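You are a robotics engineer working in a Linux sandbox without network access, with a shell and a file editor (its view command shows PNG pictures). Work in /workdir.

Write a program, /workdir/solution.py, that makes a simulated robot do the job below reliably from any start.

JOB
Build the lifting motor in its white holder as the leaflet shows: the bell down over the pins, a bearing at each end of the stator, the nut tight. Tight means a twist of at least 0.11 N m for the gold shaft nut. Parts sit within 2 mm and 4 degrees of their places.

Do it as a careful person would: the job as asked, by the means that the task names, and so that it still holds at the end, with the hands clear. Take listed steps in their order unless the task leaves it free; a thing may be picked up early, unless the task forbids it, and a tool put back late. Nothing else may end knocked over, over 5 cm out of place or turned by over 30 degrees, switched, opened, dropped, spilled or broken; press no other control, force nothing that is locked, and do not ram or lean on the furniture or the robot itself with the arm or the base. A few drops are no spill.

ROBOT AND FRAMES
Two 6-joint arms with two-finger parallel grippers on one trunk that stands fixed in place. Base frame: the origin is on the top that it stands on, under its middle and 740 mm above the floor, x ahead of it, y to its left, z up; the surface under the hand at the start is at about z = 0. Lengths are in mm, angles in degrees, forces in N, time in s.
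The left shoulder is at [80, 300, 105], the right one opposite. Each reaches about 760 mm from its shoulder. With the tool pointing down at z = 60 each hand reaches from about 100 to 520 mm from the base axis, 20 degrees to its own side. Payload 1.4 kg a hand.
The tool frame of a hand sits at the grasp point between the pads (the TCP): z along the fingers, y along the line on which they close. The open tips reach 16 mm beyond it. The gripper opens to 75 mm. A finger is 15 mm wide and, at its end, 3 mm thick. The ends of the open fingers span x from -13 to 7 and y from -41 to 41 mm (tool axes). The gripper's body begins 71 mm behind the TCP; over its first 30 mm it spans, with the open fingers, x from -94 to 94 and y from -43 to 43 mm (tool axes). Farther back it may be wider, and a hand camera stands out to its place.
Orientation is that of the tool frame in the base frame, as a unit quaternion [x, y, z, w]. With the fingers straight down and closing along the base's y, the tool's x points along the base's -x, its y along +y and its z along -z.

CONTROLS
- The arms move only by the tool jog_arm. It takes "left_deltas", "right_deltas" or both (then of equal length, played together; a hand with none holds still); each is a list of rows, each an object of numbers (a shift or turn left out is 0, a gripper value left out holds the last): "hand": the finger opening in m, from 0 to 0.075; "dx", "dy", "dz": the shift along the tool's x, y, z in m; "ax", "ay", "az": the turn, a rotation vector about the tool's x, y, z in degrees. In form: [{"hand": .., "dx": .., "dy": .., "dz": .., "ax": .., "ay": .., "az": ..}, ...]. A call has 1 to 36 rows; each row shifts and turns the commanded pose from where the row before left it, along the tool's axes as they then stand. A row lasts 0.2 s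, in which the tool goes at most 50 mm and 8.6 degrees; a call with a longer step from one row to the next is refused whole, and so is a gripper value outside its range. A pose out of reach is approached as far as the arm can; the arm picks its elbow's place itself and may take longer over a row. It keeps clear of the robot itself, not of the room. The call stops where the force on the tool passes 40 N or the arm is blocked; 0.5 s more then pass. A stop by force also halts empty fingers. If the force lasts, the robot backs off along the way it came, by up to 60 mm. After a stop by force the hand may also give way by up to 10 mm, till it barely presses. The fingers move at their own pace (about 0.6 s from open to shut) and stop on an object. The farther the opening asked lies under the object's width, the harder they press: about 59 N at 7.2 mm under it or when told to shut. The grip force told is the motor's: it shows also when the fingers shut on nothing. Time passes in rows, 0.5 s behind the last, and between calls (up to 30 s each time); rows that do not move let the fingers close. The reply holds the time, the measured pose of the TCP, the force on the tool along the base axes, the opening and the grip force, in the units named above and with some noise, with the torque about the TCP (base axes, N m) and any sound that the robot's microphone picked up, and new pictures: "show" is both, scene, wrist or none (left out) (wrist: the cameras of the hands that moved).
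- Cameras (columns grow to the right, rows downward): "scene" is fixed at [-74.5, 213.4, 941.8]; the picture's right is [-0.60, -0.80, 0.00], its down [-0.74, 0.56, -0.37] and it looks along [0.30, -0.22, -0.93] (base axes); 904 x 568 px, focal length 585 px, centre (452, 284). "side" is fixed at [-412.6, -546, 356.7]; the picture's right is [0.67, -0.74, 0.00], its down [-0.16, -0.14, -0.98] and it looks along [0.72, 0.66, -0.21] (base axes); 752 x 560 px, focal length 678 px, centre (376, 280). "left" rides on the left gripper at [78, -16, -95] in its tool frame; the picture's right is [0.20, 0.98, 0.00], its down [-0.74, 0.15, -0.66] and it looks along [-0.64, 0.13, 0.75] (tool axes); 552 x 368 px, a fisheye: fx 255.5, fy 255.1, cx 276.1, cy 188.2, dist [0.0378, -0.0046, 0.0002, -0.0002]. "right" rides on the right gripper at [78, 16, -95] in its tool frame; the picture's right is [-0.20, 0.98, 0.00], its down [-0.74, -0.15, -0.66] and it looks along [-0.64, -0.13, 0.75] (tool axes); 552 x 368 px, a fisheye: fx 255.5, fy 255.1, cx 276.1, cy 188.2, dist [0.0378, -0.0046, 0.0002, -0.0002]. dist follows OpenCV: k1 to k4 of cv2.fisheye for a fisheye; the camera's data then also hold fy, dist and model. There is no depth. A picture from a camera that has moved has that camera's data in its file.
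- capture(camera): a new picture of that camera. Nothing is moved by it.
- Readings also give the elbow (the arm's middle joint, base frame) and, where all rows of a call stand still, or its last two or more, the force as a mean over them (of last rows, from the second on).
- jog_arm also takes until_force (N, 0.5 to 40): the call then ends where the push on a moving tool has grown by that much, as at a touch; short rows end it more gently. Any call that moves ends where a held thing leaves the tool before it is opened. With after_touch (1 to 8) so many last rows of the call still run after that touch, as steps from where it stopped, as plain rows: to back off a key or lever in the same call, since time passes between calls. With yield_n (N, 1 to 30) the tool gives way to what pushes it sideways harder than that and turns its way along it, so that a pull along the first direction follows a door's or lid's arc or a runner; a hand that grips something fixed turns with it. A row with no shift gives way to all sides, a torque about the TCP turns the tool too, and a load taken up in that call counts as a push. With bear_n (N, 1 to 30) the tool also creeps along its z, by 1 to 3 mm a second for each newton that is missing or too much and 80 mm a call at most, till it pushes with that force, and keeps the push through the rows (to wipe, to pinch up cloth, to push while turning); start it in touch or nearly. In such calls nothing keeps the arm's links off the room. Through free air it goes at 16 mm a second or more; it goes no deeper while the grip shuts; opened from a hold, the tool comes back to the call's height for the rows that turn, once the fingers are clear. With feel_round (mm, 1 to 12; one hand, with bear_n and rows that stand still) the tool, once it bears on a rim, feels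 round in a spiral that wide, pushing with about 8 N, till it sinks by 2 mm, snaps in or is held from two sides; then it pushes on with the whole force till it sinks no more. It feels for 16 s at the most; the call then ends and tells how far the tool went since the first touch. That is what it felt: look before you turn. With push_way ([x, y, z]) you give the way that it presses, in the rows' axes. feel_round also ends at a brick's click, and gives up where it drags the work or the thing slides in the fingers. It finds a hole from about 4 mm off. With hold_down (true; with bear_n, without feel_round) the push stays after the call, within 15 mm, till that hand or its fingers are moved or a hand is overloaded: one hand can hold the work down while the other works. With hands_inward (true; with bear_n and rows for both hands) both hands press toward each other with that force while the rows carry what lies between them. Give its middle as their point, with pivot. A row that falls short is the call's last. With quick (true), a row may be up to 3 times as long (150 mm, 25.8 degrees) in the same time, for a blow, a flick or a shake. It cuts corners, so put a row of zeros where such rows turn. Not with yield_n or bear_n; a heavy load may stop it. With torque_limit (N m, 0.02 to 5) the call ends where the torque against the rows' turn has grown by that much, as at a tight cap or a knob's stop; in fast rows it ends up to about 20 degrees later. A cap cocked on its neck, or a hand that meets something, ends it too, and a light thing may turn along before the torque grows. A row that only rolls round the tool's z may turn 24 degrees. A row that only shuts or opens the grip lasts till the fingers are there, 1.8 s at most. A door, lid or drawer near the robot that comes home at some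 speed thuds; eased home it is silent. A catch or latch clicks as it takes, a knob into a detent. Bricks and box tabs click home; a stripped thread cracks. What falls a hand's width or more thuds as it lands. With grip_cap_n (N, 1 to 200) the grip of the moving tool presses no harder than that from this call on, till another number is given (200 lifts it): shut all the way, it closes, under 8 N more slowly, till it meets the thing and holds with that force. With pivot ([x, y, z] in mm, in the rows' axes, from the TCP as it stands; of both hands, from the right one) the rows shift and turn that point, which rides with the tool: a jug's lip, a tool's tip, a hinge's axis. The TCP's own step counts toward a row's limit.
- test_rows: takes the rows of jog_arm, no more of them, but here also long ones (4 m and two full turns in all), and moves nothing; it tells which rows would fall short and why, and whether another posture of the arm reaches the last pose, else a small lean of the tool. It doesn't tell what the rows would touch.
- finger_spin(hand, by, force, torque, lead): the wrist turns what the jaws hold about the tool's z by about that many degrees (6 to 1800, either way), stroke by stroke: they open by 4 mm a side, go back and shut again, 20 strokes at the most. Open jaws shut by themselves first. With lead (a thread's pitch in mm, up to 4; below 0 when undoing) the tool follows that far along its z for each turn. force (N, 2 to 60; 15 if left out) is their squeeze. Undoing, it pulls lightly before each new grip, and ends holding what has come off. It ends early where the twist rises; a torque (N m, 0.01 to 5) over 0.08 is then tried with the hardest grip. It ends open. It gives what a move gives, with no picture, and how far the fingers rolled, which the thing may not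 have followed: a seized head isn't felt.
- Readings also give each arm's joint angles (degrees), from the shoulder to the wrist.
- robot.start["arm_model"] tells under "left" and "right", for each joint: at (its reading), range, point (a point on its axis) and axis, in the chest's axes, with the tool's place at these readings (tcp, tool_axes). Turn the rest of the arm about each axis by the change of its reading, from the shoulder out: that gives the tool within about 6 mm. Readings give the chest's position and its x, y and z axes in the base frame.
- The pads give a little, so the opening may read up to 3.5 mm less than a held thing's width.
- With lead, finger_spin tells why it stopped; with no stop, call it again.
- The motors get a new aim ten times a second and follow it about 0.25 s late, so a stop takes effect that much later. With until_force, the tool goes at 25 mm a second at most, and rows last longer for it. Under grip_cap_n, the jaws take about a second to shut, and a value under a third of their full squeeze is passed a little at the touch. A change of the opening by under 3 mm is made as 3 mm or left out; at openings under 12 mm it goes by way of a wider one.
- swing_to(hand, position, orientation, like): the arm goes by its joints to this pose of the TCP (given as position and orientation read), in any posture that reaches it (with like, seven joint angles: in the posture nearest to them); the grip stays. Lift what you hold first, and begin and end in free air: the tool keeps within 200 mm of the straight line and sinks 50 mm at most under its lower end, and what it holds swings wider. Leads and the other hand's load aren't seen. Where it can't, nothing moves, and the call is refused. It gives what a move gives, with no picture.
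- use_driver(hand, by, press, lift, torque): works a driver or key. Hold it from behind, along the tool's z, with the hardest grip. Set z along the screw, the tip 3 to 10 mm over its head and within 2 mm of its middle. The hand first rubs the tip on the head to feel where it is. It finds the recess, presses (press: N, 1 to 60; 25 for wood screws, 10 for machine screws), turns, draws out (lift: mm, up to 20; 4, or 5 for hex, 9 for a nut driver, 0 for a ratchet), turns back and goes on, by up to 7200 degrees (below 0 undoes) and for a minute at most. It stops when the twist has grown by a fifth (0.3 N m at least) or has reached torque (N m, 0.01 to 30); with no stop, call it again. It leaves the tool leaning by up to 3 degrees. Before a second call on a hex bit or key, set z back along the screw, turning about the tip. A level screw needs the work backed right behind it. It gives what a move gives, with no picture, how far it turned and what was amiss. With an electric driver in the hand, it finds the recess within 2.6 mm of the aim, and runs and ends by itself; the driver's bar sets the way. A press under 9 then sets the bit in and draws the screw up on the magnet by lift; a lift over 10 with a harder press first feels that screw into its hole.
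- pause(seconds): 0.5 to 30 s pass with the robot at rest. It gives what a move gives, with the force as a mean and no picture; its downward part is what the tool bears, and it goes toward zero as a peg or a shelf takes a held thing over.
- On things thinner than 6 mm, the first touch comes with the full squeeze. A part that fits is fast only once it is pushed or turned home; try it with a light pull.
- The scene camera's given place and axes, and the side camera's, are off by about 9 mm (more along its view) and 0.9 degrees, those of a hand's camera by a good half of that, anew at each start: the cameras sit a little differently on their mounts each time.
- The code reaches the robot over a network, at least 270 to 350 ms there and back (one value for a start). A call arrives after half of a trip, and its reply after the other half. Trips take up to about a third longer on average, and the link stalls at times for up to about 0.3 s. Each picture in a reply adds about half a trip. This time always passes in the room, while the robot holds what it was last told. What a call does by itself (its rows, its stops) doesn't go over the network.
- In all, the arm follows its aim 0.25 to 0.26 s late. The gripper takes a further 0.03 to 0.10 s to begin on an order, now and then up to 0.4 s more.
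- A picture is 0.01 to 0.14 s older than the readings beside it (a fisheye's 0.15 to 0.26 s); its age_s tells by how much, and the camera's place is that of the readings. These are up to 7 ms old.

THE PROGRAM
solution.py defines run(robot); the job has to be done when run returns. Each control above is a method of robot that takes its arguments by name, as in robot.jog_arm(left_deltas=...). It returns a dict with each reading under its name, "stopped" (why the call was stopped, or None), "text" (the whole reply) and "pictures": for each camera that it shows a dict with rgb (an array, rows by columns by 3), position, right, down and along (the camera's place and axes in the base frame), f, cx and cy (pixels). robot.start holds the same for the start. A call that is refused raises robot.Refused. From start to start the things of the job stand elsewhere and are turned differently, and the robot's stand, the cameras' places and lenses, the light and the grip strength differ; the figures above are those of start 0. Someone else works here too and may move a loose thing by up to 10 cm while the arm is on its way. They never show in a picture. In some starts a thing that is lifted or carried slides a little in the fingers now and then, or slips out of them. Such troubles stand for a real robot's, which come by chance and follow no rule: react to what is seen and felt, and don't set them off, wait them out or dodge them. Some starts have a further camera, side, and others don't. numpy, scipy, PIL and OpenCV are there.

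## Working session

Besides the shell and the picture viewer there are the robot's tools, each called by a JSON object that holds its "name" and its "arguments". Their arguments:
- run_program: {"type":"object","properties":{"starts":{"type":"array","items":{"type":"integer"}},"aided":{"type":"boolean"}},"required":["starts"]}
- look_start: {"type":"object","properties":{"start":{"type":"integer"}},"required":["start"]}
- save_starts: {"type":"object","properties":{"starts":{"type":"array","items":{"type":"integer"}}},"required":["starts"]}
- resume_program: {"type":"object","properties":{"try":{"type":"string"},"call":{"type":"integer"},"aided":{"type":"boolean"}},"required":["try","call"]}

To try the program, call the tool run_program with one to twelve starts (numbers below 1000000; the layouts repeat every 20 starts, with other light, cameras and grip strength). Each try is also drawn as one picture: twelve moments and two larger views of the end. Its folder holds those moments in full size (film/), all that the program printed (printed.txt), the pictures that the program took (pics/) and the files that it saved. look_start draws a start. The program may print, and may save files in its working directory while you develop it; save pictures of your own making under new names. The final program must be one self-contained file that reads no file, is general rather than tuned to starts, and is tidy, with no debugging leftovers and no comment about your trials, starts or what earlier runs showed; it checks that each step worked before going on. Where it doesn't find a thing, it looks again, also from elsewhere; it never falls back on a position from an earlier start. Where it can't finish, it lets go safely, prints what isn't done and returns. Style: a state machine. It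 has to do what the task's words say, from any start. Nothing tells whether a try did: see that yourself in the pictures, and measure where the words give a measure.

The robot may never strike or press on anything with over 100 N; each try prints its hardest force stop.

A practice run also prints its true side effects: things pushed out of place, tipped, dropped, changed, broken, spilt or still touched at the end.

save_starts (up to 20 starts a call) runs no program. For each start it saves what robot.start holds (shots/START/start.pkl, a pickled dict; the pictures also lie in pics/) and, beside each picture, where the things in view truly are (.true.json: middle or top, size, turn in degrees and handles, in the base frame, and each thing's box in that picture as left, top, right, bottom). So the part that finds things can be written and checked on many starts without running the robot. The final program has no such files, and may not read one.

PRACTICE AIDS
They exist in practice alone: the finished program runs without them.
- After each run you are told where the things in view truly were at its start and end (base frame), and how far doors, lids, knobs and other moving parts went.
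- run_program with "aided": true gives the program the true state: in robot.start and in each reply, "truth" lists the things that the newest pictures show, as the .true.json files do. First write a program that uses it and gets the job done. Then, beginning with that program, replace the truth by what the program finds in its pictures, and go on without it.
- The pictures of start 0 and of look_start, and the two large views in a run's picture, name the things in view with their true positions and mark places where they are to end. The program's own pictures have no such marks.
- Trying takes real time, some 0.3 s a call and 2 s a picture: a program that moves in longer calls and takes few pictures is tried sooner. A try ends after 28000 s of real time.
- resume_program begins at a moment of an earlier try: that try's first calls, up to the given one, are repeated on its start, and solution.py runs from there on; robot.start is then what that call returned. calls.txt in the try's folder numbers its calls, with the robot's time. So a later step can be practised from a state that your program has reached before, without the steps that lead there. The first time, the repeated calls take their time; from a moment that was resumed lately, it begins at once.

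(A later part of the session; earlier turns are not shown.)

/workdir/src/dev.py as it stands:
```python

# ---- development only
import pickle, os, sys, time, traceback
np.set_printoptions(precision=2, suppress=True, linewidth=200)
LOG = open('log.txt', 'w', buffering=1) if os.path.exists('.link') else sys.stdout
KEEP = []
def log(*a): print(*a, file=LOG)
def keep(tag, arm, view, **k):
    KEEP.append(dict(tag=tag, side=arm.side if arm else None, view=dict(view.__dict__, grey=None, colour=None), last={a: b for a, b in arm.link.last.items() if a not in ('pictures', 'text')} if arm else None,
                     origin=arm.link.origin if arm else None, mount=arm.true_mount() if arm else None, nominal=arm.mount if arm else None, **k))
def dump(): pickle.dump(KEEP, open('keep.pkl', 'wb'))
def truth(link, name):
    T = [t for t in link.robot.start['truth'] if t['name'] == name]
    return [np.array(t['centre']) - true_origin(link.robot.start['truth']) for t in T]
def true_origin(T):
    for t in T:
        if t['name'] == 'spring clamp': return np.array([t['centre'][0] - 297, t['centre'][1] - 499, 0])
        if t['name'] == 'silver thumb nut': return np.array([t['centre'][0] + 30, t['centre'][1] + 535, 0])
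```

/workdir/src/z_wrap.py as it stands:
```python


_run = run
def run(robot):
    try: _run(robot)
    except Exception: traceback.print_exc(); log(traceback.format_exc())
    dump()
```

{"name": "run_program", "arguments": {"starts": [9,29,4,0]}}

```text
start 9: the program ran to its end; ended at 506 s after 307 calls; force stops 0; side effects: none; picture: runs/019_start9/film.png
truly, at the start (base frame, mm): red motor bell middle [197.0, -14.0, 24.0], turned 141.0 degrees; ball bearing middle [326.0, 132.0, 24.0], turned -106.0 degrees; wound stator middle [223.0, -278.0, 16.0], turned 103.0 degrees; ball bearing middle [298.0, 36.0, 24.0], turned -106.0 degrees; gold shaft nut middle [312.0, 84.0, 28.0], turned 74.0 degrees; leaflet middle [608.0, -286.0, 133.0], turned -98.0 degrees; spring clamp middle [581.0, 339.0, 13.0], turned 125.0 degrees; bearing peg board middle [312.0, 84.0, 13.0], turned -106.0 degrees; green cell middle [334.0, -561.0, 41.0], turned 90.0 degrees; green cell middle [334.0, -607.0, 41.0], turned 90.0 degrees; wooden cell rack middle [334.0, -630.0, 15.0], turned -90.0 degrees; green cell middle [334.0, -653.0, 41.0], turned 90.0 degrees; green cell middle [334.0, -699.0, 41.0], turned 90.0 degrees; silver thumb nut middle [254.0, -695.0, 8.0], turned 90.0 degrees
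truly, at the end (base frame, mm): red motor bell middle [197.0, -14.0, 24.0], turned 141.0 degrees; ball bearing middle [264.0, -11.0, 4.0], turned -44.0 degrees; wound stator middle [223.0, -278.0, 16.0], turned 103.0 degrees; ball bearing middle [299.0, 38.0, 24.0], turned -106.0 degrees; gold shaft nut middle [325.0, -60.0, 8.0], turned -3.0 degrees; green cell middle [334.0, -561.0, 41.0], turned 90.0 degrees; green cell middle [334.0, -607.0, 41.0], turned 90.0 degrees; bearing peg board middle [313.0, 87.0, 13.0], turned -106.0 degrees; wooden cell rack middle [334.0, -630.0, 15.0], turned -90.0 degrees; green cell middle [334.0, -653.0, 41.0], turned 90.0 degrees; silver thumb nut middle [254.0, -695.0, 8.0], turned 90.0 degrees; green cell middle [334.0, -699.0, 41.0], turned 90.0 degrees; spring clamp middle [581.0, 339.0, 13.0], turned 125.0 degrees; leaflet middle [608.0, -286.0, 133.0], turned -98.0 degrees
set_down: the right hand bears on something
grip: the bearing is no longer between the fingers
Not done: the nut, tight

start 29: the program ran to its end; ended at 263 s after 163 calls; force stops 0; side effects: lift bearing0 is still touched; picture: runs/019_start29/film.png
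truly, at the start (base frame, mm): red motor bell middle [197.0, -14.0, 24.0], turned 141.0 degrees; ball bearing middle [326.0, 132.0, 24.0], turned -106.0 degrees; wound stator middle [223.0, -278.0, 16.0], turned 103.0 degrees; ball bearing middle [298.0, 36.0, 24.0], turned -106.0 degrees; gold shaft nut middle [312.0, 84.0, 28.0], turned 74.0 degrees; leaflet middle [608.0, -286.0, 133.0], turned -98.0 degrees; spring clamp middle [581.0, 339.0, 13.0], turned 125.0 degrees; bearing peg board middle [312.0, 84.0, 13.0], turned -106.0 degrees; green cell middle [334.0, -561.0, 41.0], turned 90.0 degrees; green cell middle [334.0, -607.0, 41.0], turned 90.0 degrees; wooden cell rack middle [334.0, -630.0, 15.0], turned -90.0 degrees; green cell middle [334.0, -653.0, 41.0], turned 90.0 degrees; green cell middle [334.0, -699.0, 41.0], turned 90.0 degrees; silver thumb nut middle [254.0, -695.0, 8.0], turned 90.0 degrees
truly, at the end (base frame, mm): red motor bell middle [197.0, -14.0, 24.0], turned 141.0 degrees; ball bearing middle [264.0, 15.0, 15.0], turned -130.0 degrees; wound stator middle [223.0, -278.0, 16.0], turned 103.0 degrees; ball bearing middle [298.0, 37.0, 23.0], turned -106.0 degrees; gold shaft nut middle [353.0, -9.0, 8.0], turned 8.0 degrees; bearing peg board middle [312.0, 85.0, 13.0], turned -106.0 degrees; green cell middle [334.0, -561.0, 41.0], turned 90.0 degrees; green cell middle [334.0, -607.0, 41.0], turned 90.0 degrees; wooden cell rack middle [334.0, -630.0, 15.0], turned -90.0 degrees; green cell middle [334.0, -653.0, 41.0], turned 90.0 degrees; silver thumb nut middle [254.0, -695.0, 8.0], turned 90.0 degrees; green cell middle [334.0, -699.0, 41.0], turned 90.0 degrees; leaflet middle [608.0, -286.0, 133.0], turned -98.0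 degrees; white pack shell middle [299.0, -830.0, 49.0], turned -90.0 degrees
set_down: the left hand bears on something
set_down: the left hand bears on something
set_down: the left hand bears on something
set_down: the left hand bears on something
set_down: the left hand bears on something
set_down: the left hand bears on something
set_down: the left hand bears on something
give_up: the left hand bears on something
give_up: the left hand bears on something
Not done: the lower bearing; the stator; the upper bearing; the nut, tight

start 4: the program ran to its end; ended at 547 s after 343 calls; force stops 1, the hardest at 40 N; side effects: none; picture: runs/019_start4/film.png
truly, at the start (base frame, mm): red motor bell middle [262.0, 63.0, 24.0], turned 8.0 degrees; ball bearing middle [319.0, 258.0, 24.0], turned -122.0 degrees; wound stator middle [160.0, -202.0, 16.0], turned -153.0 degrees; ball bearing middle [265.0, 174.0, 24.0], turned -122.0 degrees; gold shaft nut middle [292.0, 216.0, 28.0], turned 58.0 degrees; bearing peg board middle [292.0, 216.0, 13.0], turned -122.0 degrees; green cell middle [334.0, -461.0, 41.0], turned 90.0 degrees; green cell middle [334.0, -507.0, 41.0], turned 90.0 degrees; leaflet middle [561.0, -100.0, 133.0], turned -91.0 degrees; spring clamp middle [581.0, 439.0, 13.0], turned 125.0 degrees; wooden cell rack middle [334.0, -530.0, 15.0], turned -90.0 degrees; green cell middle [334.0, -553.0, 41.0], turned 90.0 degrees; green cell middle [334.0, -599.0, 41.0], turned 90.0 degrees; silver thumb nut middle [254.0, -595.0, 8.0], turned 90.0 degrees
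truly, at the end (base frame, mm): red motor bell middle [262.0, 63.0, 24.0], turned 8.0 degrees; ball bearing middle [354.0, 40.0, 4.0], turned -108.0 degrees; wound stator middle [160.0, -202.0, 16.0], turned -153.0 degrees; ball bearing middle [353.0, 115.0, 4.0], turned -123.0 degrees; gold shaft nut middle [352.0, 45.0, 15.0], turned 53.0 degrees; green cell middle [334.0, -461.0, 41.0], turned 90.0 degrees; green cell middle [334.0, -507.0, 41.0], turned 90.0 degrees; green cell middle [334.0, -553.0, 41.0], turned 90.0 degrees; wooden cell rack middle [334.0, -530.0, 15.0], turned -90.0 degrees; green cell middle [334.0, -599.0, 41.0], turned 90.0 degrees; bearing peg board middle [292.0, 216.0, 13.0], turned -122.0 degrees; spring clamp middle [581.0, 439.0, 13.0], turned 125.0 degrees
set_down: the left hand was stopped in row 1 (left hand): the force on the tool passed its limit at 40 N (the readings are from after the stop); the commanded pose is now the measured one
Not done: the nut, tight

start 0: the program ran to its end; ended at 514 s after 331 calls; force stops 0; side effects: none; picture: runs/019_start0/film.png
truly, at the start (base frame, mm): red motor bell middle [126.0, 89.0, 24.0], turned 170.0 degrees; ball bearing middle [300.0, 207.0, 24.0], turned -81.0 degrees; wound stator middle [239.0, -194.0, 16.0], turned 83.0 degrees; ball bearing middle [317.0, 108.0, 24.0], turned -81.0 degrees; gold shaft nut middle [308.0, 158.0, 28.0], turned 99.0 degrees; leaflet middle [531.0, -169.0, 133.0], turned -105.0 degrees; bearing peg board middle [308.0, 158.0, 13.0], turned -81.0 degrees; spring clamp middle [531.0, 439.0, 13.0], turned 125.0 degrees; green cell middle [284.0, -461.0, 41.0], turned 90.0 degrees; green cell middle [284.0,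 -507.0, 41.0], turned 90.0 degrees; wooden cell rack middle [284.0, -530.0, 15.0], turned -90.0 degrees; green cell middle [284.0, -553.0, 41.0], turned 90.0 degrees; green cell middle [284.0, -599.0, 41.0], turned 90.0 degrees; silver thumb nut middle [204.0, -595.0, 8.0], turned 90.0 degrees
truly, at the end (base frame, mm): red motor bell middle [126.0, 89.0, 24.0], turned 170.0 degrees; ball bearing middle [213.0, 40.0, 4.0], turned -122.0 degrees; wound stator middle [239.0, -194.0, 16.0], turned 83.0 degrees; ball bearing middle [233.0, 56.0, 4.0], turned -6.0 degrees; gold shaft nut middle [305.0, 39.0, 8.0], turned -8.0 degrees; green cell middle [284.0, -461.0, 41.0], turned 90.0 degrees; green cell middle [284.0, -507.0, 41.0], turned 90.0 degrees; green cell middle [284.0, -553.0, 41.0], turned 90.0 degrees; wooden cell rack middle [284.0, -530.0, 15.0], turned -90.0 degrees; silver thumb nut middle [204.0, -595.0, 8.0], turned 90.0 degrees; green cell middle [284.0, -599.0, 41.0], turned 90.0 degrees; bearing peg board middle [308.0, 158.0, 13.0], turned -81.0 degrees; white pack shell middle [249.0, -730.0, 49.0], turned -90.0 degrees; spring clamp middle [531.0, 439.0, 13.0], turned 125.0 degrees; leaflet middle [531.0, -169.0, 133.0], turned -105.0 degrees
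set_down: the left hand bears on something
set_down: the left hand bears on something
set_down: the left hand bears on something
Not done: the nut, tight
```

```bash
cd /workdir && ./build.sh dev && wc -l src/*.py solution.py && cat build.sh && ls runs | tail -20
```

```text
   143 src/a_geom.py
   124 src/b_mat.py
   292 src/c_parts.py
   319 src/d_arm.py
    18 src/dev.py
    67 src/e_hold.py
   569 src/f_job.py
     7 src/z_wrap.py
  1539 solution.py
  3078 total
#!/bin/bash
# build.sh dev [extra] | final
cd /workdir
if [ "$1" = final ]; then cat src/[a-y]_*.py | grep -v '#D$' > solution.py; else cat src/[a-y]_*.py src/dev.py src/z_wrap.py $2 > solution.py; fi
python3 -m py_compile solution.py
017_start11
017_start12
017_start4
017_start7
017_start8
017_start9
018_start13
018_start14
018_start15
018_start16
018_start17
018_start18
018_start19
018_start24
018_start29
018_start7
019_start0
019_start29
019_start4
019_start9
```

```bash
cd /workdir && cat src/a_geom.py src/b_mat.py
```

```text
from itertools import chain

import cv2
import numpy as np
from scipy.optimize import least_squares
from scipy.spatial.transform import Rotation

UP = np.array([0.0, 0.0, 1.0])


# ---------------------------------------------------------------- geometry

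def turn(vector):
    """Rotation matrix of a rotation vector in degrees."""
    return Rotation.from_rotvec(np.radians(vector)).as_matrix()


def turn_of(matrix):
    """Rotation vector, in degrees, of a rotation matrix."""
    return np.degrees(Rotation.from_matrix(matrix).as_rotvec())


def attitude(yaw, lean=0.0):
    """Tool axes: fingers down, camera looking toward yaw, fingers leaning that way."""
    return turn([0, 0, yaw]) @ turn([0, -lean, 0]) @ np.diag([-1.0, 1.0, -1.0])


def heading(vector):
    return float(np.degrees(np.arctan2(vector[1], vector[0])))


def yaw_of(R):
    return heading(np.cross(R[:, 1], UP))


def toward(yaw):
    return np.array([np.cos(np.radians(yaw)), np.sin(np.radians(yaw)), 0.0])


def wrap(angle, period=360.0):
    return (angle + period / 2) % period - period / 2


def unit(v):
    return v / np.maximum(np.linalg.norm(v, axis=-1, keepdims=True), 1e-9)


def at_height(point, z):
    return np.array([point[0], point[1], z], float)


def apart(a, b):
    """Distance in the plane of the table."""
    return float(np.hypot(a[0] - b[0], a[1] - b[1]))


class View:
    """A picture with its lens and its camera's pose (axes R, place t)."""

    def __init__(self, picture):
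        self.rgb = np.asarray(picture["rgb"])
        u, _, v = np.linalg.svd(np.column_stack([picture[k] for k in ("right", "down", "along")]))
        self.R, self.t = u @ v, np.array(picture["position"], float)
        self.focal = np.array([picture["f"], picture.get("fy", picture["f"])])
        self.centre = np.array([picture["cx"] - 0.4, picture["cy"] - 0.15])
        self.dist = picture.get("dist")
        self.grey = np.log(self.rgb.astype(np.float32).mean(2) + 8)
        self.colour = (self.rgb / 140).astype(np.float32)
        self.hidden = np.False_     # which of the mat's points are known not to show

    def balance(self, pixels):
        """Scales the colours so that these pixels, which show the grey mat, come to 1."""
        shades = sample(self.rgb.astype(np.float32), pixels)
        tint = np.median(shades / (shades.mean(1, keepdims=True) + 1e-6), 0)
        self.colour = (self.rgb / (tint * np.median(shades.mean(1)))).astype(np.float32)

    def _bend(self, angle):
        k, a = self.dist, angle * angle
        return 1 + a * (k[0] + a * (k[1] + a * (k[2] + a * k[3])))

    def lens(self, x):
        """Pixels of points given in the camera's axes."""
        if self.dist is None:
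            return x[..., :2] / np.maximum(x[..., 2:], 1e-3) * self.focal + self.centre
        r = np.hypot(x[..., 0], x[..., 1]) + 1e-12
        angle = np.arctan2(r, x[..., 2])
        return x[..., :2] * (angle * self._bend(angle) / r)[..., None] * self.focal + self.centre

    def project(self, points):
        return self.lens((np.asarray(points, float) - self.t) @ self.R)

    def rays(self, pixels):
        x = (np.asarray(pixels, float) - self.centre) / self.focal
        if self.dist is None:
            return unit(np.concatenate([x, np.ones_like(x[..., :1])], -1)) @ self.R.T
        angle = r = np.linalg.norm(x, axis=-1, keepdims=True) + 1e-12
        for _ in range(6):
            angle = r / self._bend(angle)
        return np.concatenate([x * np.sin(angle) / r, np.cos(angle)], -1) @ self.R.T

    def hit(self, pixels, z):
        """Where the rays of these pixels meet the level z."""
        rays = self.rays(pixels)
        return self.t + rays * (z - self.t[2]) / np.minimum(rays[..., 2:], -1e-3)

    def inside(self, pixels, margin=5):
        height, width = self.rgb.shape[:2]
        u, v = pixels[..., 0], pixels[..., 1]
        ok = (u > margin) & (u < width - 1 - margin) & (v > margin) & (v < height - 1 - margin)
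        if self.dist is not None:
            ok &= np.linalg.norm(pixels - self.centre, axis=-1) < 0.51 * width - margin
        return ok

    def from_above(self, image, middle, half, step, z):
        """The level z as a map; rows run along x and columns along y."""
        xs, ys = (m + np.arange(-h, h + step / 2, step) for m, h in zip(middle, half))
        grid = np.stack(np.broadcast_arrays(xs[:, None], ys[None, :], float(z)), -1)
        return sample(image, self.project(grid)), grid


def sample(image, pixels, kind=cv2.INTER_LINEAR):
    """The image's values at pixels of any array shape."""
    flat = pixels.reshape(-1, 2).astype(np.float32)
    padded = np.resize(flat, (-(-len(flat) // 1024), 1024, 2))
    out = cv2.remap(image, padded, None, kind, borderMode=cv2.BORDER_REPLICATE)
    return out.reshape((-1,) + image.shape[2:])[:len(flat)].reshape(pixels.shape[:-1] + image.shape[2:])


def profiles(image, pixels, along, reach, half):
    """Cuts across a curve in half-pixel steps, each averaged along the curve."""
    normal = np.stack([-along[:, 1], along[:, 0]], 1)
    steps = np.arange(-reach, reach + 0.01, 0.5)
    slide = np.linspace(-1, 1, 5)[None, :, None] * (along * np.reshape(half, (-1, 1)))[:, None]
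    grid = (pixels[:, None] + normal[:, None] * steps[None, :, None])[:, :, None] + slide[:, None]
    return sample(image, grid, cv2.INTER_CUBIC).mean(2), steps, normal


def peaks(response, steps):
    """Place, height and index of each row's highest response."""
    k = np.clip(response.argmax(1), 1, response.shape[1] - 2)
    a, b, c = (response[np.arange(len(k)), k + d] for d in (-1, 0, 1))
    return steps[k] + 0.5 * np.clip(0.5 * (a - c) / np.minimum(a - 2 * b + c, -1e-9), -1, 1), b, k


# ---------------------------------------------------------------- the mat as a ruler
# All places are in the work frame: origin on the table under the holder's middle, axes
# along the mat's lines.

MAT_X = np.array([-54.7, -25, 25, 75, 125, 174.8]) - 0.3
MAT_Y = np.r_[-254.7, -235:316:50] - 1.4
PLATE_HALF, PLATE_TOP = 45.0, 8.0


def mat_lines():
    rows = [(x, y, 0, 0, 1, 0) for x in MAT_X for y in range(-250, 311, 10)]
    rows += [(x, y, 0, 1, 0, 0) for y in MAT_Y for x in range(-50, 171, 10)]
    rows = np.array([r for r in rows if max(abs(r[0]), abs(r[1])) > PLATE_HALF + 5], float)
    return rows[:, :3], rows[:, 3:]


MAT_POINTS, MAT_WAYS = mat_lines()
SQUARE = np.array([turn([0, 0, a]) @ (1, s, 0) for a in (0, 90, 180, 270) for s in np.linspace(-0.9, 0.9, 10)])


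def find_lines(view, reach):
    """Points of the mat's lines and where they show, within reach pixels of where expected."""
    pixels = view.project(MAT_POINTS)
    near = np.linalg.norm(MAT_POINTS - view.t, axis=1) < 1.9 * view.focal[0]
    keep = view.inside(pixels) & (near | (view.dist is None)) & ~view.hidden
    points, pixels = MAT_POINTS[keep], pixels[keep]
    if len(points) < 10:
        return points[:0], pixels[:0], pixels[:0]
    along = view.project(points + MAT_WAYS[keep]) - pixels
    half = np.clip(5 * np.linalg.norm(along, axis=1), 2, 9)
    cut, steps, normal = profiles(view.grey, pixels, unit(along), reach + 3, half)
    left, middle, right = cut[:, :-10], cut[:, 5:-5], cut[:, 10:]
    offset, height, k = peaks(middle - (left + right) / 2, steps[5:-5])
    each = np.arange(len(k))
    good = ((height > 0.012) & (np.abs(left - right)[each, k] < 1.2 * height + 0.01)
            & (np.abs(offset) < reach) & (middle[each, k] > np.log(45)))
    return points[good], (pixels + normal * offset[:, None])[good], normal[good]


def lock_on_mat(view, reaches=(8, 4, 2, 2)):
    """Moves the view's pose onto the mat's lines.

    Returns the count and the share of line points that fit, and the pose's information
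    matrix (turn about the work axes in degrees, then shift in mm).
    """
    R0, t0, x = view.R, view.t, np.zeros(6)
    loose = np.array([3.0, 3.0, 3.0, 15.0, 15.0, 15.0])
    for reach in reaches:
        points, seen, normal = find_lines(view, reach)
        if len(points) < 20:
            view.R, view.t = R0, t0
            return 0, 0.0, np.zeros((6, 6))

        def misses(v):
            view.R, view.t = turn(v[:3]) @ R0, t0 + v[3:]
            return np.r_[((view.project(points) - seen) * normal).sum(1), 0.2 * v / loose]

        fit = least_squares(misses, x, loss="cauchy", f_scale=max(0.2, reach / 8), max_nfev=20)
        x = fit.x
        errors = misses(x)[:-6]
    fits = np.abs(errors) < 0.5
    if fits.sum() > 20:
        view.balance(seen[fits] + 3 * normal[fits])
    return int(fits.sum()), float(fits.mean()), fit.jac[:-6].T @ fit.jac[:-6] / 0.3 ** 2


def search_mat(view, pivot, spread, rng):
    """Rough random search for the pose at which the mat's lines lie on bright ridges and
    the holder's plate on a white square."""
    grey = cv2.GaussianBlur(view.grey, (0, 0), 0.8)
    ridges = np.clip(grey - cv2.morphologyEx(grey, cv2.MORPH_OPEN, np.ones((5, 5))), 0, 0.08) * (grey > np.log(45))
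    white = np.log(view.rgb.min(2).astype(np.float32) + 30)
    pixel = np.linalg.norm(view.t) / view.focal[0]
    mean, spread = np.zeros(6), np.array(spread, float)
    for blur in (5, 4, 3, 2.5, 2, 1.5, 1.2, 1):
        tries = np.vstack([mean, mean + rng.normal(size=(400, 6)) * spread])
        Q = turn(tries[:, :3])
        places = pivot + Q @ (view.t - pivot) + tries[:, 3:]

        def shown(image, points):
            pixels = view.lens((points[None] - places[:, None]) @ (Q @ view.R))
            return sample(image, pixels) * view.inside(pixels)

        lines = cv2.GaussianBlur(ridges, (0, 0), blur) - cv2.GaussianBlur(ridges, (0, 0), 3 * blur)
        plate = cv2.GaussianBlur(white, (0, 0), blur / 1.5)
        inner, outer = (shown(plate, SQUARE * (PLATE_HALF + way * blur * pixel) + PLATE_TOP * UP) for way in (-1, 1))
        score = (shown(lines, MAT_POINTS) * ~view.hidden).sum(1) + 0.2 * np.clip(inner - outer, 0, 0.4).sum(1)
        order = np.argsort(-score)
        mean, spread = tries[order[:8]].mean(0), 0.7 * tries[order[:20]].std(0) + 0.25 * spread
    Q = turn(mean[:3])
    view.R, view.t = Q @ view.R, pivot + Q @ (view.t - pivot) + mean[3:]


def find_holder(view, middle, half):
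    """Place and match of the white square on the darker mat, in the view's present frame."""
    white = view.rgb.min(2).astype(np.float32)
    top, grid = view.from_above(white, middle, (half[0] + 60, half[1] + 60), 2, PLATE_TOP)
    side = np.abs(np.arange(-60, 61, 2))
    square = (np.maximum(side[:, None], side[None, :]) < PLATE_HALF).astype(np.float32)
    match = cv2.matchTemplate(top, cv2.GaussianBlur(square, (0, 0), 1), cv2.TM_CCOEFF_NORMED)
    row, column = np.unravel_index(match.argmax(), match.shape)
    return at_height(grid[row + 30, column + 30], 0), float(match.max())


def lock_from_holder(view, half, rng):
    """Finds the holder near the work frame's origin, then the mat round it."""
    place, match = find_holder(view, (0, 0), half)
    if match < 0.45:
        return None
    R0, t0, best = view.R, view.t - place, None
    spread = (2.5, 2.5, 2.5, 2, 2, 5) if view.dist is not None else (1, 1, 1, 2, 2, 12)
    for _ in range(4):
        view.R, view.t = R0, t0
        search_mat(view, PLATE_TOP * UP, spread, rng)
        count, share, information = lock_on_mat(view)
        if best is None or count > best[0]:
            best = count, share, information, view.R, view.t
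        if share > 0.75:
            break
    view.R, view.t = best[3:]
    on_holder = apart(find_holder(view, (0, 0), (20, 20))[0], (0, 0)) < 8
    return best[2] if best[0] > 80 and best[1] > 0.5 and on_holder else None
```

```bash
cd /workdir && cat src/c_parts.py
```

```text
# ---------------------------------------------------------------- recognising the parts

BRIGHT, BLUE = np.full(3, 1 / 3), np.array([-0.5, -0.5, 1.0])
RED, GOLD = np.array([1.0, -0.5, -0.5]), np.array([0.5, 0.5, -1.3])
PALE = np.array([0.0, 0.5, 0.5])
ROUND, FAR, NEAR = (-174, 174), (100, 260), (-70, 70)


class Kind:
    """A round part: its size, how it is gripped and the circles that show on it.

    A circle is (radius, height over the part's foot, the colour that grows outward across
    it, the arc that shows in degrees from the side that faces the camera).
    """

    def __init__(self, name, radius, opening, coloured, top, tips, circles):
        self.name, self.radius, self.opening = name, radius, opening
        self.coloured, self.top, self.tips, self.circles = coloured, top, tips, circles


BELL = Kind("bell", radius=29.0, opening=70.0, coloured=4.0, top=24.0, tips=11.0, circles=[
    (29.15, 24.55, -RED, FAR), (28.65, 0.85, -RED, NEAR),
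    (26.95, 23.4, RED, ROUND), (25.15, 22.85, PALE, ROUND)])
BEARING = Kind("bearing", radius=11.0, opening=28.0, coloured=7.0, top=7.0, tips=1.5, circles=[
    (9.5, 6.83, -BLUE, ROUND), (5.78, 6.83, BLUE, ROUND)])
STATOR = Kind("stator", radius=22.4, opening=58.0, coloured=17.0, top=31.0, tips=21.0, circles=[
    (22.4, 31.05, BRIGHT, FAR), (23.28, 14.85, -RED, NEAR), (11.1, 30.1, BRIGHT, ROUND)])
NUT = Kind("nut", radius=13.3, opening=37.0, coloured=9.0, top=16.0, tips=6.0, circles=[
    (13.1, 15.6, -GOLD, FAR), (4.1, 16.0, GOLD, ROUND),
    (13.28, 6.9, -GOLD, (35, 85)), (13.28, 6.9, -GOLD, (-85, -35))])
RING = Kind("holder", radius=36.0, opening=0.0, coloured=15.0, top=15.0, tips=0.0, circles=[
    (36.05, 15.03, -BRIGHT, ROUND), (29.2, 13.45, BRIGHT, ROUND)])


class Seen:
    """A part's foot, its axis, and the share of its outline that fits the picture."""

    def __init__(self, kind, foot, axis=UP, quality=0.0):
        self.kind, self.foot, self.axis, self.quality = kind, np.array(foot, float), axis, quality

    def tilt(self):
        return float(np.degrees(np.arccos(np.clip(self.axis[2], -1, 1))))

    def axes(self):
        return tip_over(self.axis)

    def middle(self):
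        return self.foot + self.axis * self.kind.top


def tip_over(axis):
    """The shortest turn that takes the vertical to this axis."""
    return turn(unit(np.cross(UP, axis)) * np.degrees(np.arccos(np.clip(axis[2], -1, 1))))


def circle_samples(radius, z, colour, arc, facing, spacing=1.5, middle=(0, 0)):
    count = int(np.clip(np.radians(arc[1] - arc[0]) * radius / spacing, 8, 40))
    a = np.radians(facing + np.linspace(*arc, count))
    points = np.c_[middle[0] + radius * np.cos(a), middle[1] + radius * np.sin(a), np.full(count, z)]
    return points, np.c_[-np.sin(a), np.cos(a), 0 * a], np.tile(colour, (count, 1))


def outline(view, seen, screws=False):
    """Points, ways and colours of the edges that a part shows to a camera, in its own axes."""
    facing = heading((view.t - seen.foot) @ seen.axes())
    pieces = [circle_samples(*circle, facing) for circle in seen.kind.circles]
    if screws and seen.kind is STATOR:
        first = phase(view, seen, BRIGHT, (16, 17, 18, 19), STATOR.top, 4)[0]
        pieces += [circle_samples(2.6, STATOR.top, -BRIGHT, ROUND, 0, 1.3, 17.5 * toward(first + a))
                   for a in (0, 90, 180, 270)]
    return [np.concatenate(column) for column in zip(*pieces)]


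def phase(view, seen, colour, radii, z, count):
    """Direction and strength of a pattern that repeats count times round a part's axis."""
    a = np.radians(np.arange(0, 360, 3))
    ring = np.concatenate([np.c_[r * np.cos(a), r * np.sin(a), 0 * a + z] for r in radii])
    values = sample(view.colour, view.project(seen.foot + ring @ seen.axes().T)) @ colour
    wave = (values * np.exp(1j * count * np.tile(a, len(radii)))).mean()
    return float(np.degrees(np.angle(wave)) / count), float(abs(wave))


def find_edges(image, pixels, along, colours, reach):
    """Which edge samples show within reach pixels, where they show, and their normals."""
    cut, steps, normal = profiles(image, pixels, along, reach + 0.5, 0.8)
    rise = np.einsum("nsc,nc->ns", cut[:, 2:] - cut[:, :-2], colours)
    offset, height, _ = peaks(rise, steps[1:-1])
    return (height > 0.025) & (np.abs(offset) < reach - 0.3), pixels + normal * offset[:, None], normal


def edge_score(view, pixels, along, colours, blur):
    """How well the picture has these edges; pixels has a leading axis of trial placings."""
    normal = np.stack([-along[..., 1], along[..., 0]], -1)
    image = cv2.GaussianBlur(view.colour, (0, 0), blur)
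    rise = sample(image, pixels + blur * normal) - sample(image, pixels - blur * normal)
    return np.clip((rise * colours).sum(-1), -0.1, 0.2).mean(-1)


def slide_to_edges(view, seen, span, plane=np.eye(3)[:2]):
    """Shifts a part in a plane, by up to span mm, to where its outline fits the picture best."""
    points, ways, colours = outline(view, seen)
    points, ways = points @ seen.axes().T, ways @ seen.axes().T
    foot = seen.foot
    for half, step, blur in ((span, 1.0, 1.5), (1.0, 0.5, 0.8)):
        shifts = np.arange(-np.ceil(half), half + 0.5, step)
        feet = foot + np.stack(np.meshgrid(shifts, shifts), -1).reshape(-1, 2) @ plane
        along = unit(view.project(foot + points + 0.1 * ways) - view.project(foot + points))
        foot = feet[edge_score(view, view.project(feet[:, None] + points), along, colours, blur).argmax()]
    return Seen(seen.kind, foot, seen.axis)


def fit_part(view, seen, play, tilt_play, frame=np.eye(3), about=None, reaches=(3, 2, 1.5)):
    """Fits a part's pose to the picture's edges.

    It is expected as about (else as seen), give or take play mm along the frame's axes and
    tilt_play degrees round them.
    """
    about = about or seen
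    spread = np.r_[np.broadcast_to(play, 3), np.broadcast_to(tilt_play, 3), 0.7]
    start = tip_over(about.axis)

    def pose(x):
        axes = turn(frame @ x[3:6]) @ start
        return about.middle() + frame @ x[:3] - axes[:, 2] * seen.kind.top, axes

    x = np.r_[(seen.middle() - about.middle()) @ frame, np.degrees(np.cross(about.axis, seen.axis)) @ frame, 0]
    for stage, reach in enumerate(reaches):
        foot, axes = pose(x)
        now = Seen(seen.kind, foot, axes[:, 2])
        points, ways, colours = outline(view, now, screws=stage > 0)
        points, ways = (v @ now.axes().T @ axes for v in (points, ways))
        pixels = view.project(foot + points @ axes.T)
        along = unit(view.project(foot + (points + 0.1 * ways) @ axes.T) - pixels)
        found, edges, normal = find_edges(view.colour, pixels, along, colours, reach)
        found &= view.inside(pixels, 3)
        glare = colours[:, 2] * (seen.kind is BEARING)   # shining steel narrows the blue seal

        def offsets(v):
            foot, axes = pose(v)
            return ((view.project(foot + points @ axes.T) - edges) * normal).sum(1) + v[6] * glare

        def misses(v):
            off = offsets(v)[found]
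            return np.r_[np.sign(off) * np.sqrt(np.log1p((off / 0.4) ** 2)) * 0.6, v / spread]

        x = least_squares(misses, x, x_scale=np.minimum(spread, 1), max_nfev=12).x
    foot, axes = pose(x)
    return Seen(seen.kind, foot, axes[:, 2], float((found & (np.abs(offsets(x)) < 0.7)).mean()))


def colour_mask(colour, kind):
    r, g, b = np.moveaxis(colour, -1, 0)
    if kind is BELL:
        return (r > 1.9 * g) & (r > 1.9 * b) & (r > 0.3)
    if kind is BEARING:
        return (b > 1.3 * r) & (b > 1.2 * g) & (b > 0.4)
    if kind is NUT:
        return (b < 0.47 * r) & (b < 0.62 * g) & (g > 0.5 * r) & (r > 0.45)
    return colour.mean(-1) < 0.5


def proposals(view, kind, middle, half, level, count):
    """Places, best first, where a patch of the part's colour and size lies alone."""
    reach = int(kind.radius * 1.7 / 1.5) + 3
    distance = 1.5 * np.hypot(*np.mgrid[-reach:reach + 1, -reach:reach + 1])
    disc, patch = distance < kind.radius, (distance < kind.radius / 2).astype(np.uint8)
    around = (distance > kind.radius * 1.25) & (distance < 1.5 * reach)
    mask = 1.0
    for z in (kind.coloured, kind.top):
        colour, grid = view.from_above(view.colour, middle, half, 1.5, level + z)
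        shows = colour_mask(colour, kind) & view.inside(view.project(grid), 2)
        mask = mask * cv2.morphologyEx(shows.astype(np.uint8), cv2.MORPH_CLOSE, patch)
    score = cv2.filter2D(mask, -1, disc / disc.sum() - 1.3 * around / around.sum()).astype(np.float32)
    best = (score == cv2.dilate(score, np.ones((reach, reach)))) & (score > 0.15)
    places = []
    for place in grid[best][np.argsort(-score[best])]:
        if len(places) < count and all(apart(place, other) > kind.radius for other in places):
            places.append(at_height(place, level))
    return places


def find_parts(view, kind, middle, half, level, count=6):
    """Upright parts of a kind that may stand at this level round a place, best first."""
    found = []
    for place in proposals(view, kind, middle, half, level, count):
        guess = Seen(kind, place)
        fits = [fit_part(view, seen, (5, 5, 0.1), 0.3) for seen in (guess, slide_to_edges(view, guess, kind.radius / 3.5))]
        found.append(max(fits, key=lambda seen: seen.quality))
    return sorted(found, key=lambda seen: -seen.quality)


def fit_leaning(view, seen):
    """Fits a part whose height and tilt are known only roughly."""
    axes = [seen.axis] + [turn(14 * toward(angle)) @ seen.axis for angle in range(0, 360, 60)]
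    guesses = [Seen(seen.kind, seen.foot + (seen.axis - axis) * seen.kind.top / 2, axis) for axis in axes]
    fits = [fit_part(view, slide_to_edges(view, guess, seen.kind.radius / 3), 8, 15, reaches=(4, 3, 2, 2, 1.5))
            for guess in guesses]
    return max(fits, key=lambda fit: fit.quality)


def find_strays(view, kind, middle, half):
    """Parts that have come to lie on something, or lean on it, best first."""
    found = [fit_leaning(view, Seen(kind, place)) for level in (0, 10, 20, 33, 46)
             for place in proposals(view, kind, middle, half, level, 2)]
    return sorted((seen for seen in found if seen.foot[2] > -3), key=lambda seen: -seen.quality)


def spoke_angle(view, bell):
    """Direction of one of the bell's six spokes, and how clearly they show."""
    return phase(view, bell, RED, (12, 14, 16, 18, 20), 4.0, 6)


class Leaflet:
    """The slanted sheet behind the holder: its drawings aren't parts, and it is in the way."""

    HALF, LENGTH, SLOPE = 210.0, 310.0, np.radians(59.0)

    def __init__(self, view):
        paper = np.clip((view.colour[..., 2] - 0.9) / 0.4, 0, 1)
        rim = np.array([(0, y, 0) for y in np.linspace(-200, 200, 24)]
                       + [(s, y, 0) for s in np.linspace(10, 200, 9) for y in (-self.HALF, self.HALF)])
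        inward = np.where(rim[:, :1] == 0, [1, 0, 0], -np.sign(rim) * [0, 1, 0])
        slant = turn([0, -np.degrees(self.SLOPE), 0])
        best = np.array([190.0, 0.0, 0.0])
        for spans, steps, blur in (((135, 300, 28), (6, 10, 2), 2.5), ((8, 14, 3), (2, 2, 1), 1.0)):
            image = cv2.GaussianBlur(paper, (0, 0), blur)
            xs, ys, yaws = (b + np.arange(-h, h + 0.1, d) for b, h, d in zip(best, spans, steps))
            feet = np.stack(np.meshgrid(xs, ys, [0.0]), -1).reshape(-1, 1, 3)
            scores = []
            for yaw in yaws:
                inner, outer = (view.project(feet + (rim + way * 3 * blur * inward) @ (turn([0, 0, yaw]) @ slant).T)
                                for way in (1, -1))
                scores.append(((sample(image, inner) - sample(image, outer)) * view.inside(outer)).mean(1))
            k, n = np.unravel_index(np.argmax(scores), np.shape(scores))
            best, self.score = np.r_[feet[n, 0, :2], yaws[k]], float(np.max(scores))
        self.foot, self.axes = at_height(best, 0), turn([0, 0, best[2]]) @ slant

    def distance(self, points):
        """How far points lie from the sheet and its prop."""
        local = (points - self.foot) @ self.axes
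        return np.linalg.norm(local - np.clip(local, (0, -self.HALF, -150), (self.LENGTH, self.HALF, 0)), axis=-1)

    def hides(self, view, points):
        eye, aim = ((p - self.foot) @ self.axes for p in (view.t, points))
        up, across, _ = (eye + (aim - eye) * eye[2] / (eye[2] - aim[..., 2:])).T
        return (aim[..., 2] < 0) & (eye[2] > 0) & (up > -5) & (up < self.LENGTH + 10) & (abs(across) < self.HALF + 5)


# ---------------------------------------------------------------- the fingers

TIP = 14.0
# A finger's outline in the tool's axes; y counts outward from its pad.
FINGER_EDGE = np.array([[-17.75, 0, 0], [-4.67, 0, 13.82], [5.89, 0, 13.83],
                        [5.89, 2.77, 13.83], [6.12, 4.68, 2.0]])


def finger_outline(width, side):
    corners = FINGER_EDGE.copy()
    corners[:, 1] = side * (width / 2 + corners[:, 1])
    shares = [np.linspace(0.15, 0.85, 8)] * 2 + [np.array([0.35, 0.5, 0.65]), np.linspace(0.15, 0.85, 8)]
    pieces = [(a + (b - a) * s[:, None], np.tile(side * unit(b - a), (len(s), 1)))
              for a, b, s in zip(corners[:-1], corners[1:], shares)]
    return [np.concatenate(column) for column in zip(*pieces)]


def find_fingers(views, mount, width):
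    """The open fingers' edges in a hand camera, from pictures with different backgrounds."""
    view = views[0]
    image = np.mean([v.colour for v in views], 0).astype(np.float32)
    shifts = np.stack(np.meshgrid(*[np.arange(-30.0, 31)] * 2), -1).reshape(-1, 1, 2)
    blurred = cv2.GaussianBlur(image, (0, 0), 1.2) @ BRIGHT.astype(np.float32)
    found = []
    for side in (-1, 1):
        points, ways = finger_outline(width, side)
        pixels = view.lens((points - mount[1]) @ mount[0])
        along = unit(view.lens((points + 0.1 * ways - mount[1]) @ mount[0]) - pixels)
        step = 1.5 * np.stack([-along[:, 1], along[:, 0]], 1)
        fall = sample(blurred, pixels + shifts - step) - sample(blurred, pixels + shifts + step)
        pixels = pixels + shifts[np.clip(fall, -0.1, 0.4).mean(1).argmax()]
        ok, edges, normal = find_edges(image, pixels, along, np.tile(-BRIGHT, (len(points), 1)), 2.5)
        if ok.mean() < 0.7:
            return None
        found.append((points[ok], edges[ok], normal[ok]))
    return (view.lens, *[np.concatenate(column) for column in zip(*found)])


def finger_misses(fingers, R, t):
    lens, points, edges, normal = fingers
    off = ((lens((points - t) @ R) - edges) * normal).sum(1)
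    return np.sign(off) * np.sqrt(np.log1p((off / 0.6) ** 2))
```

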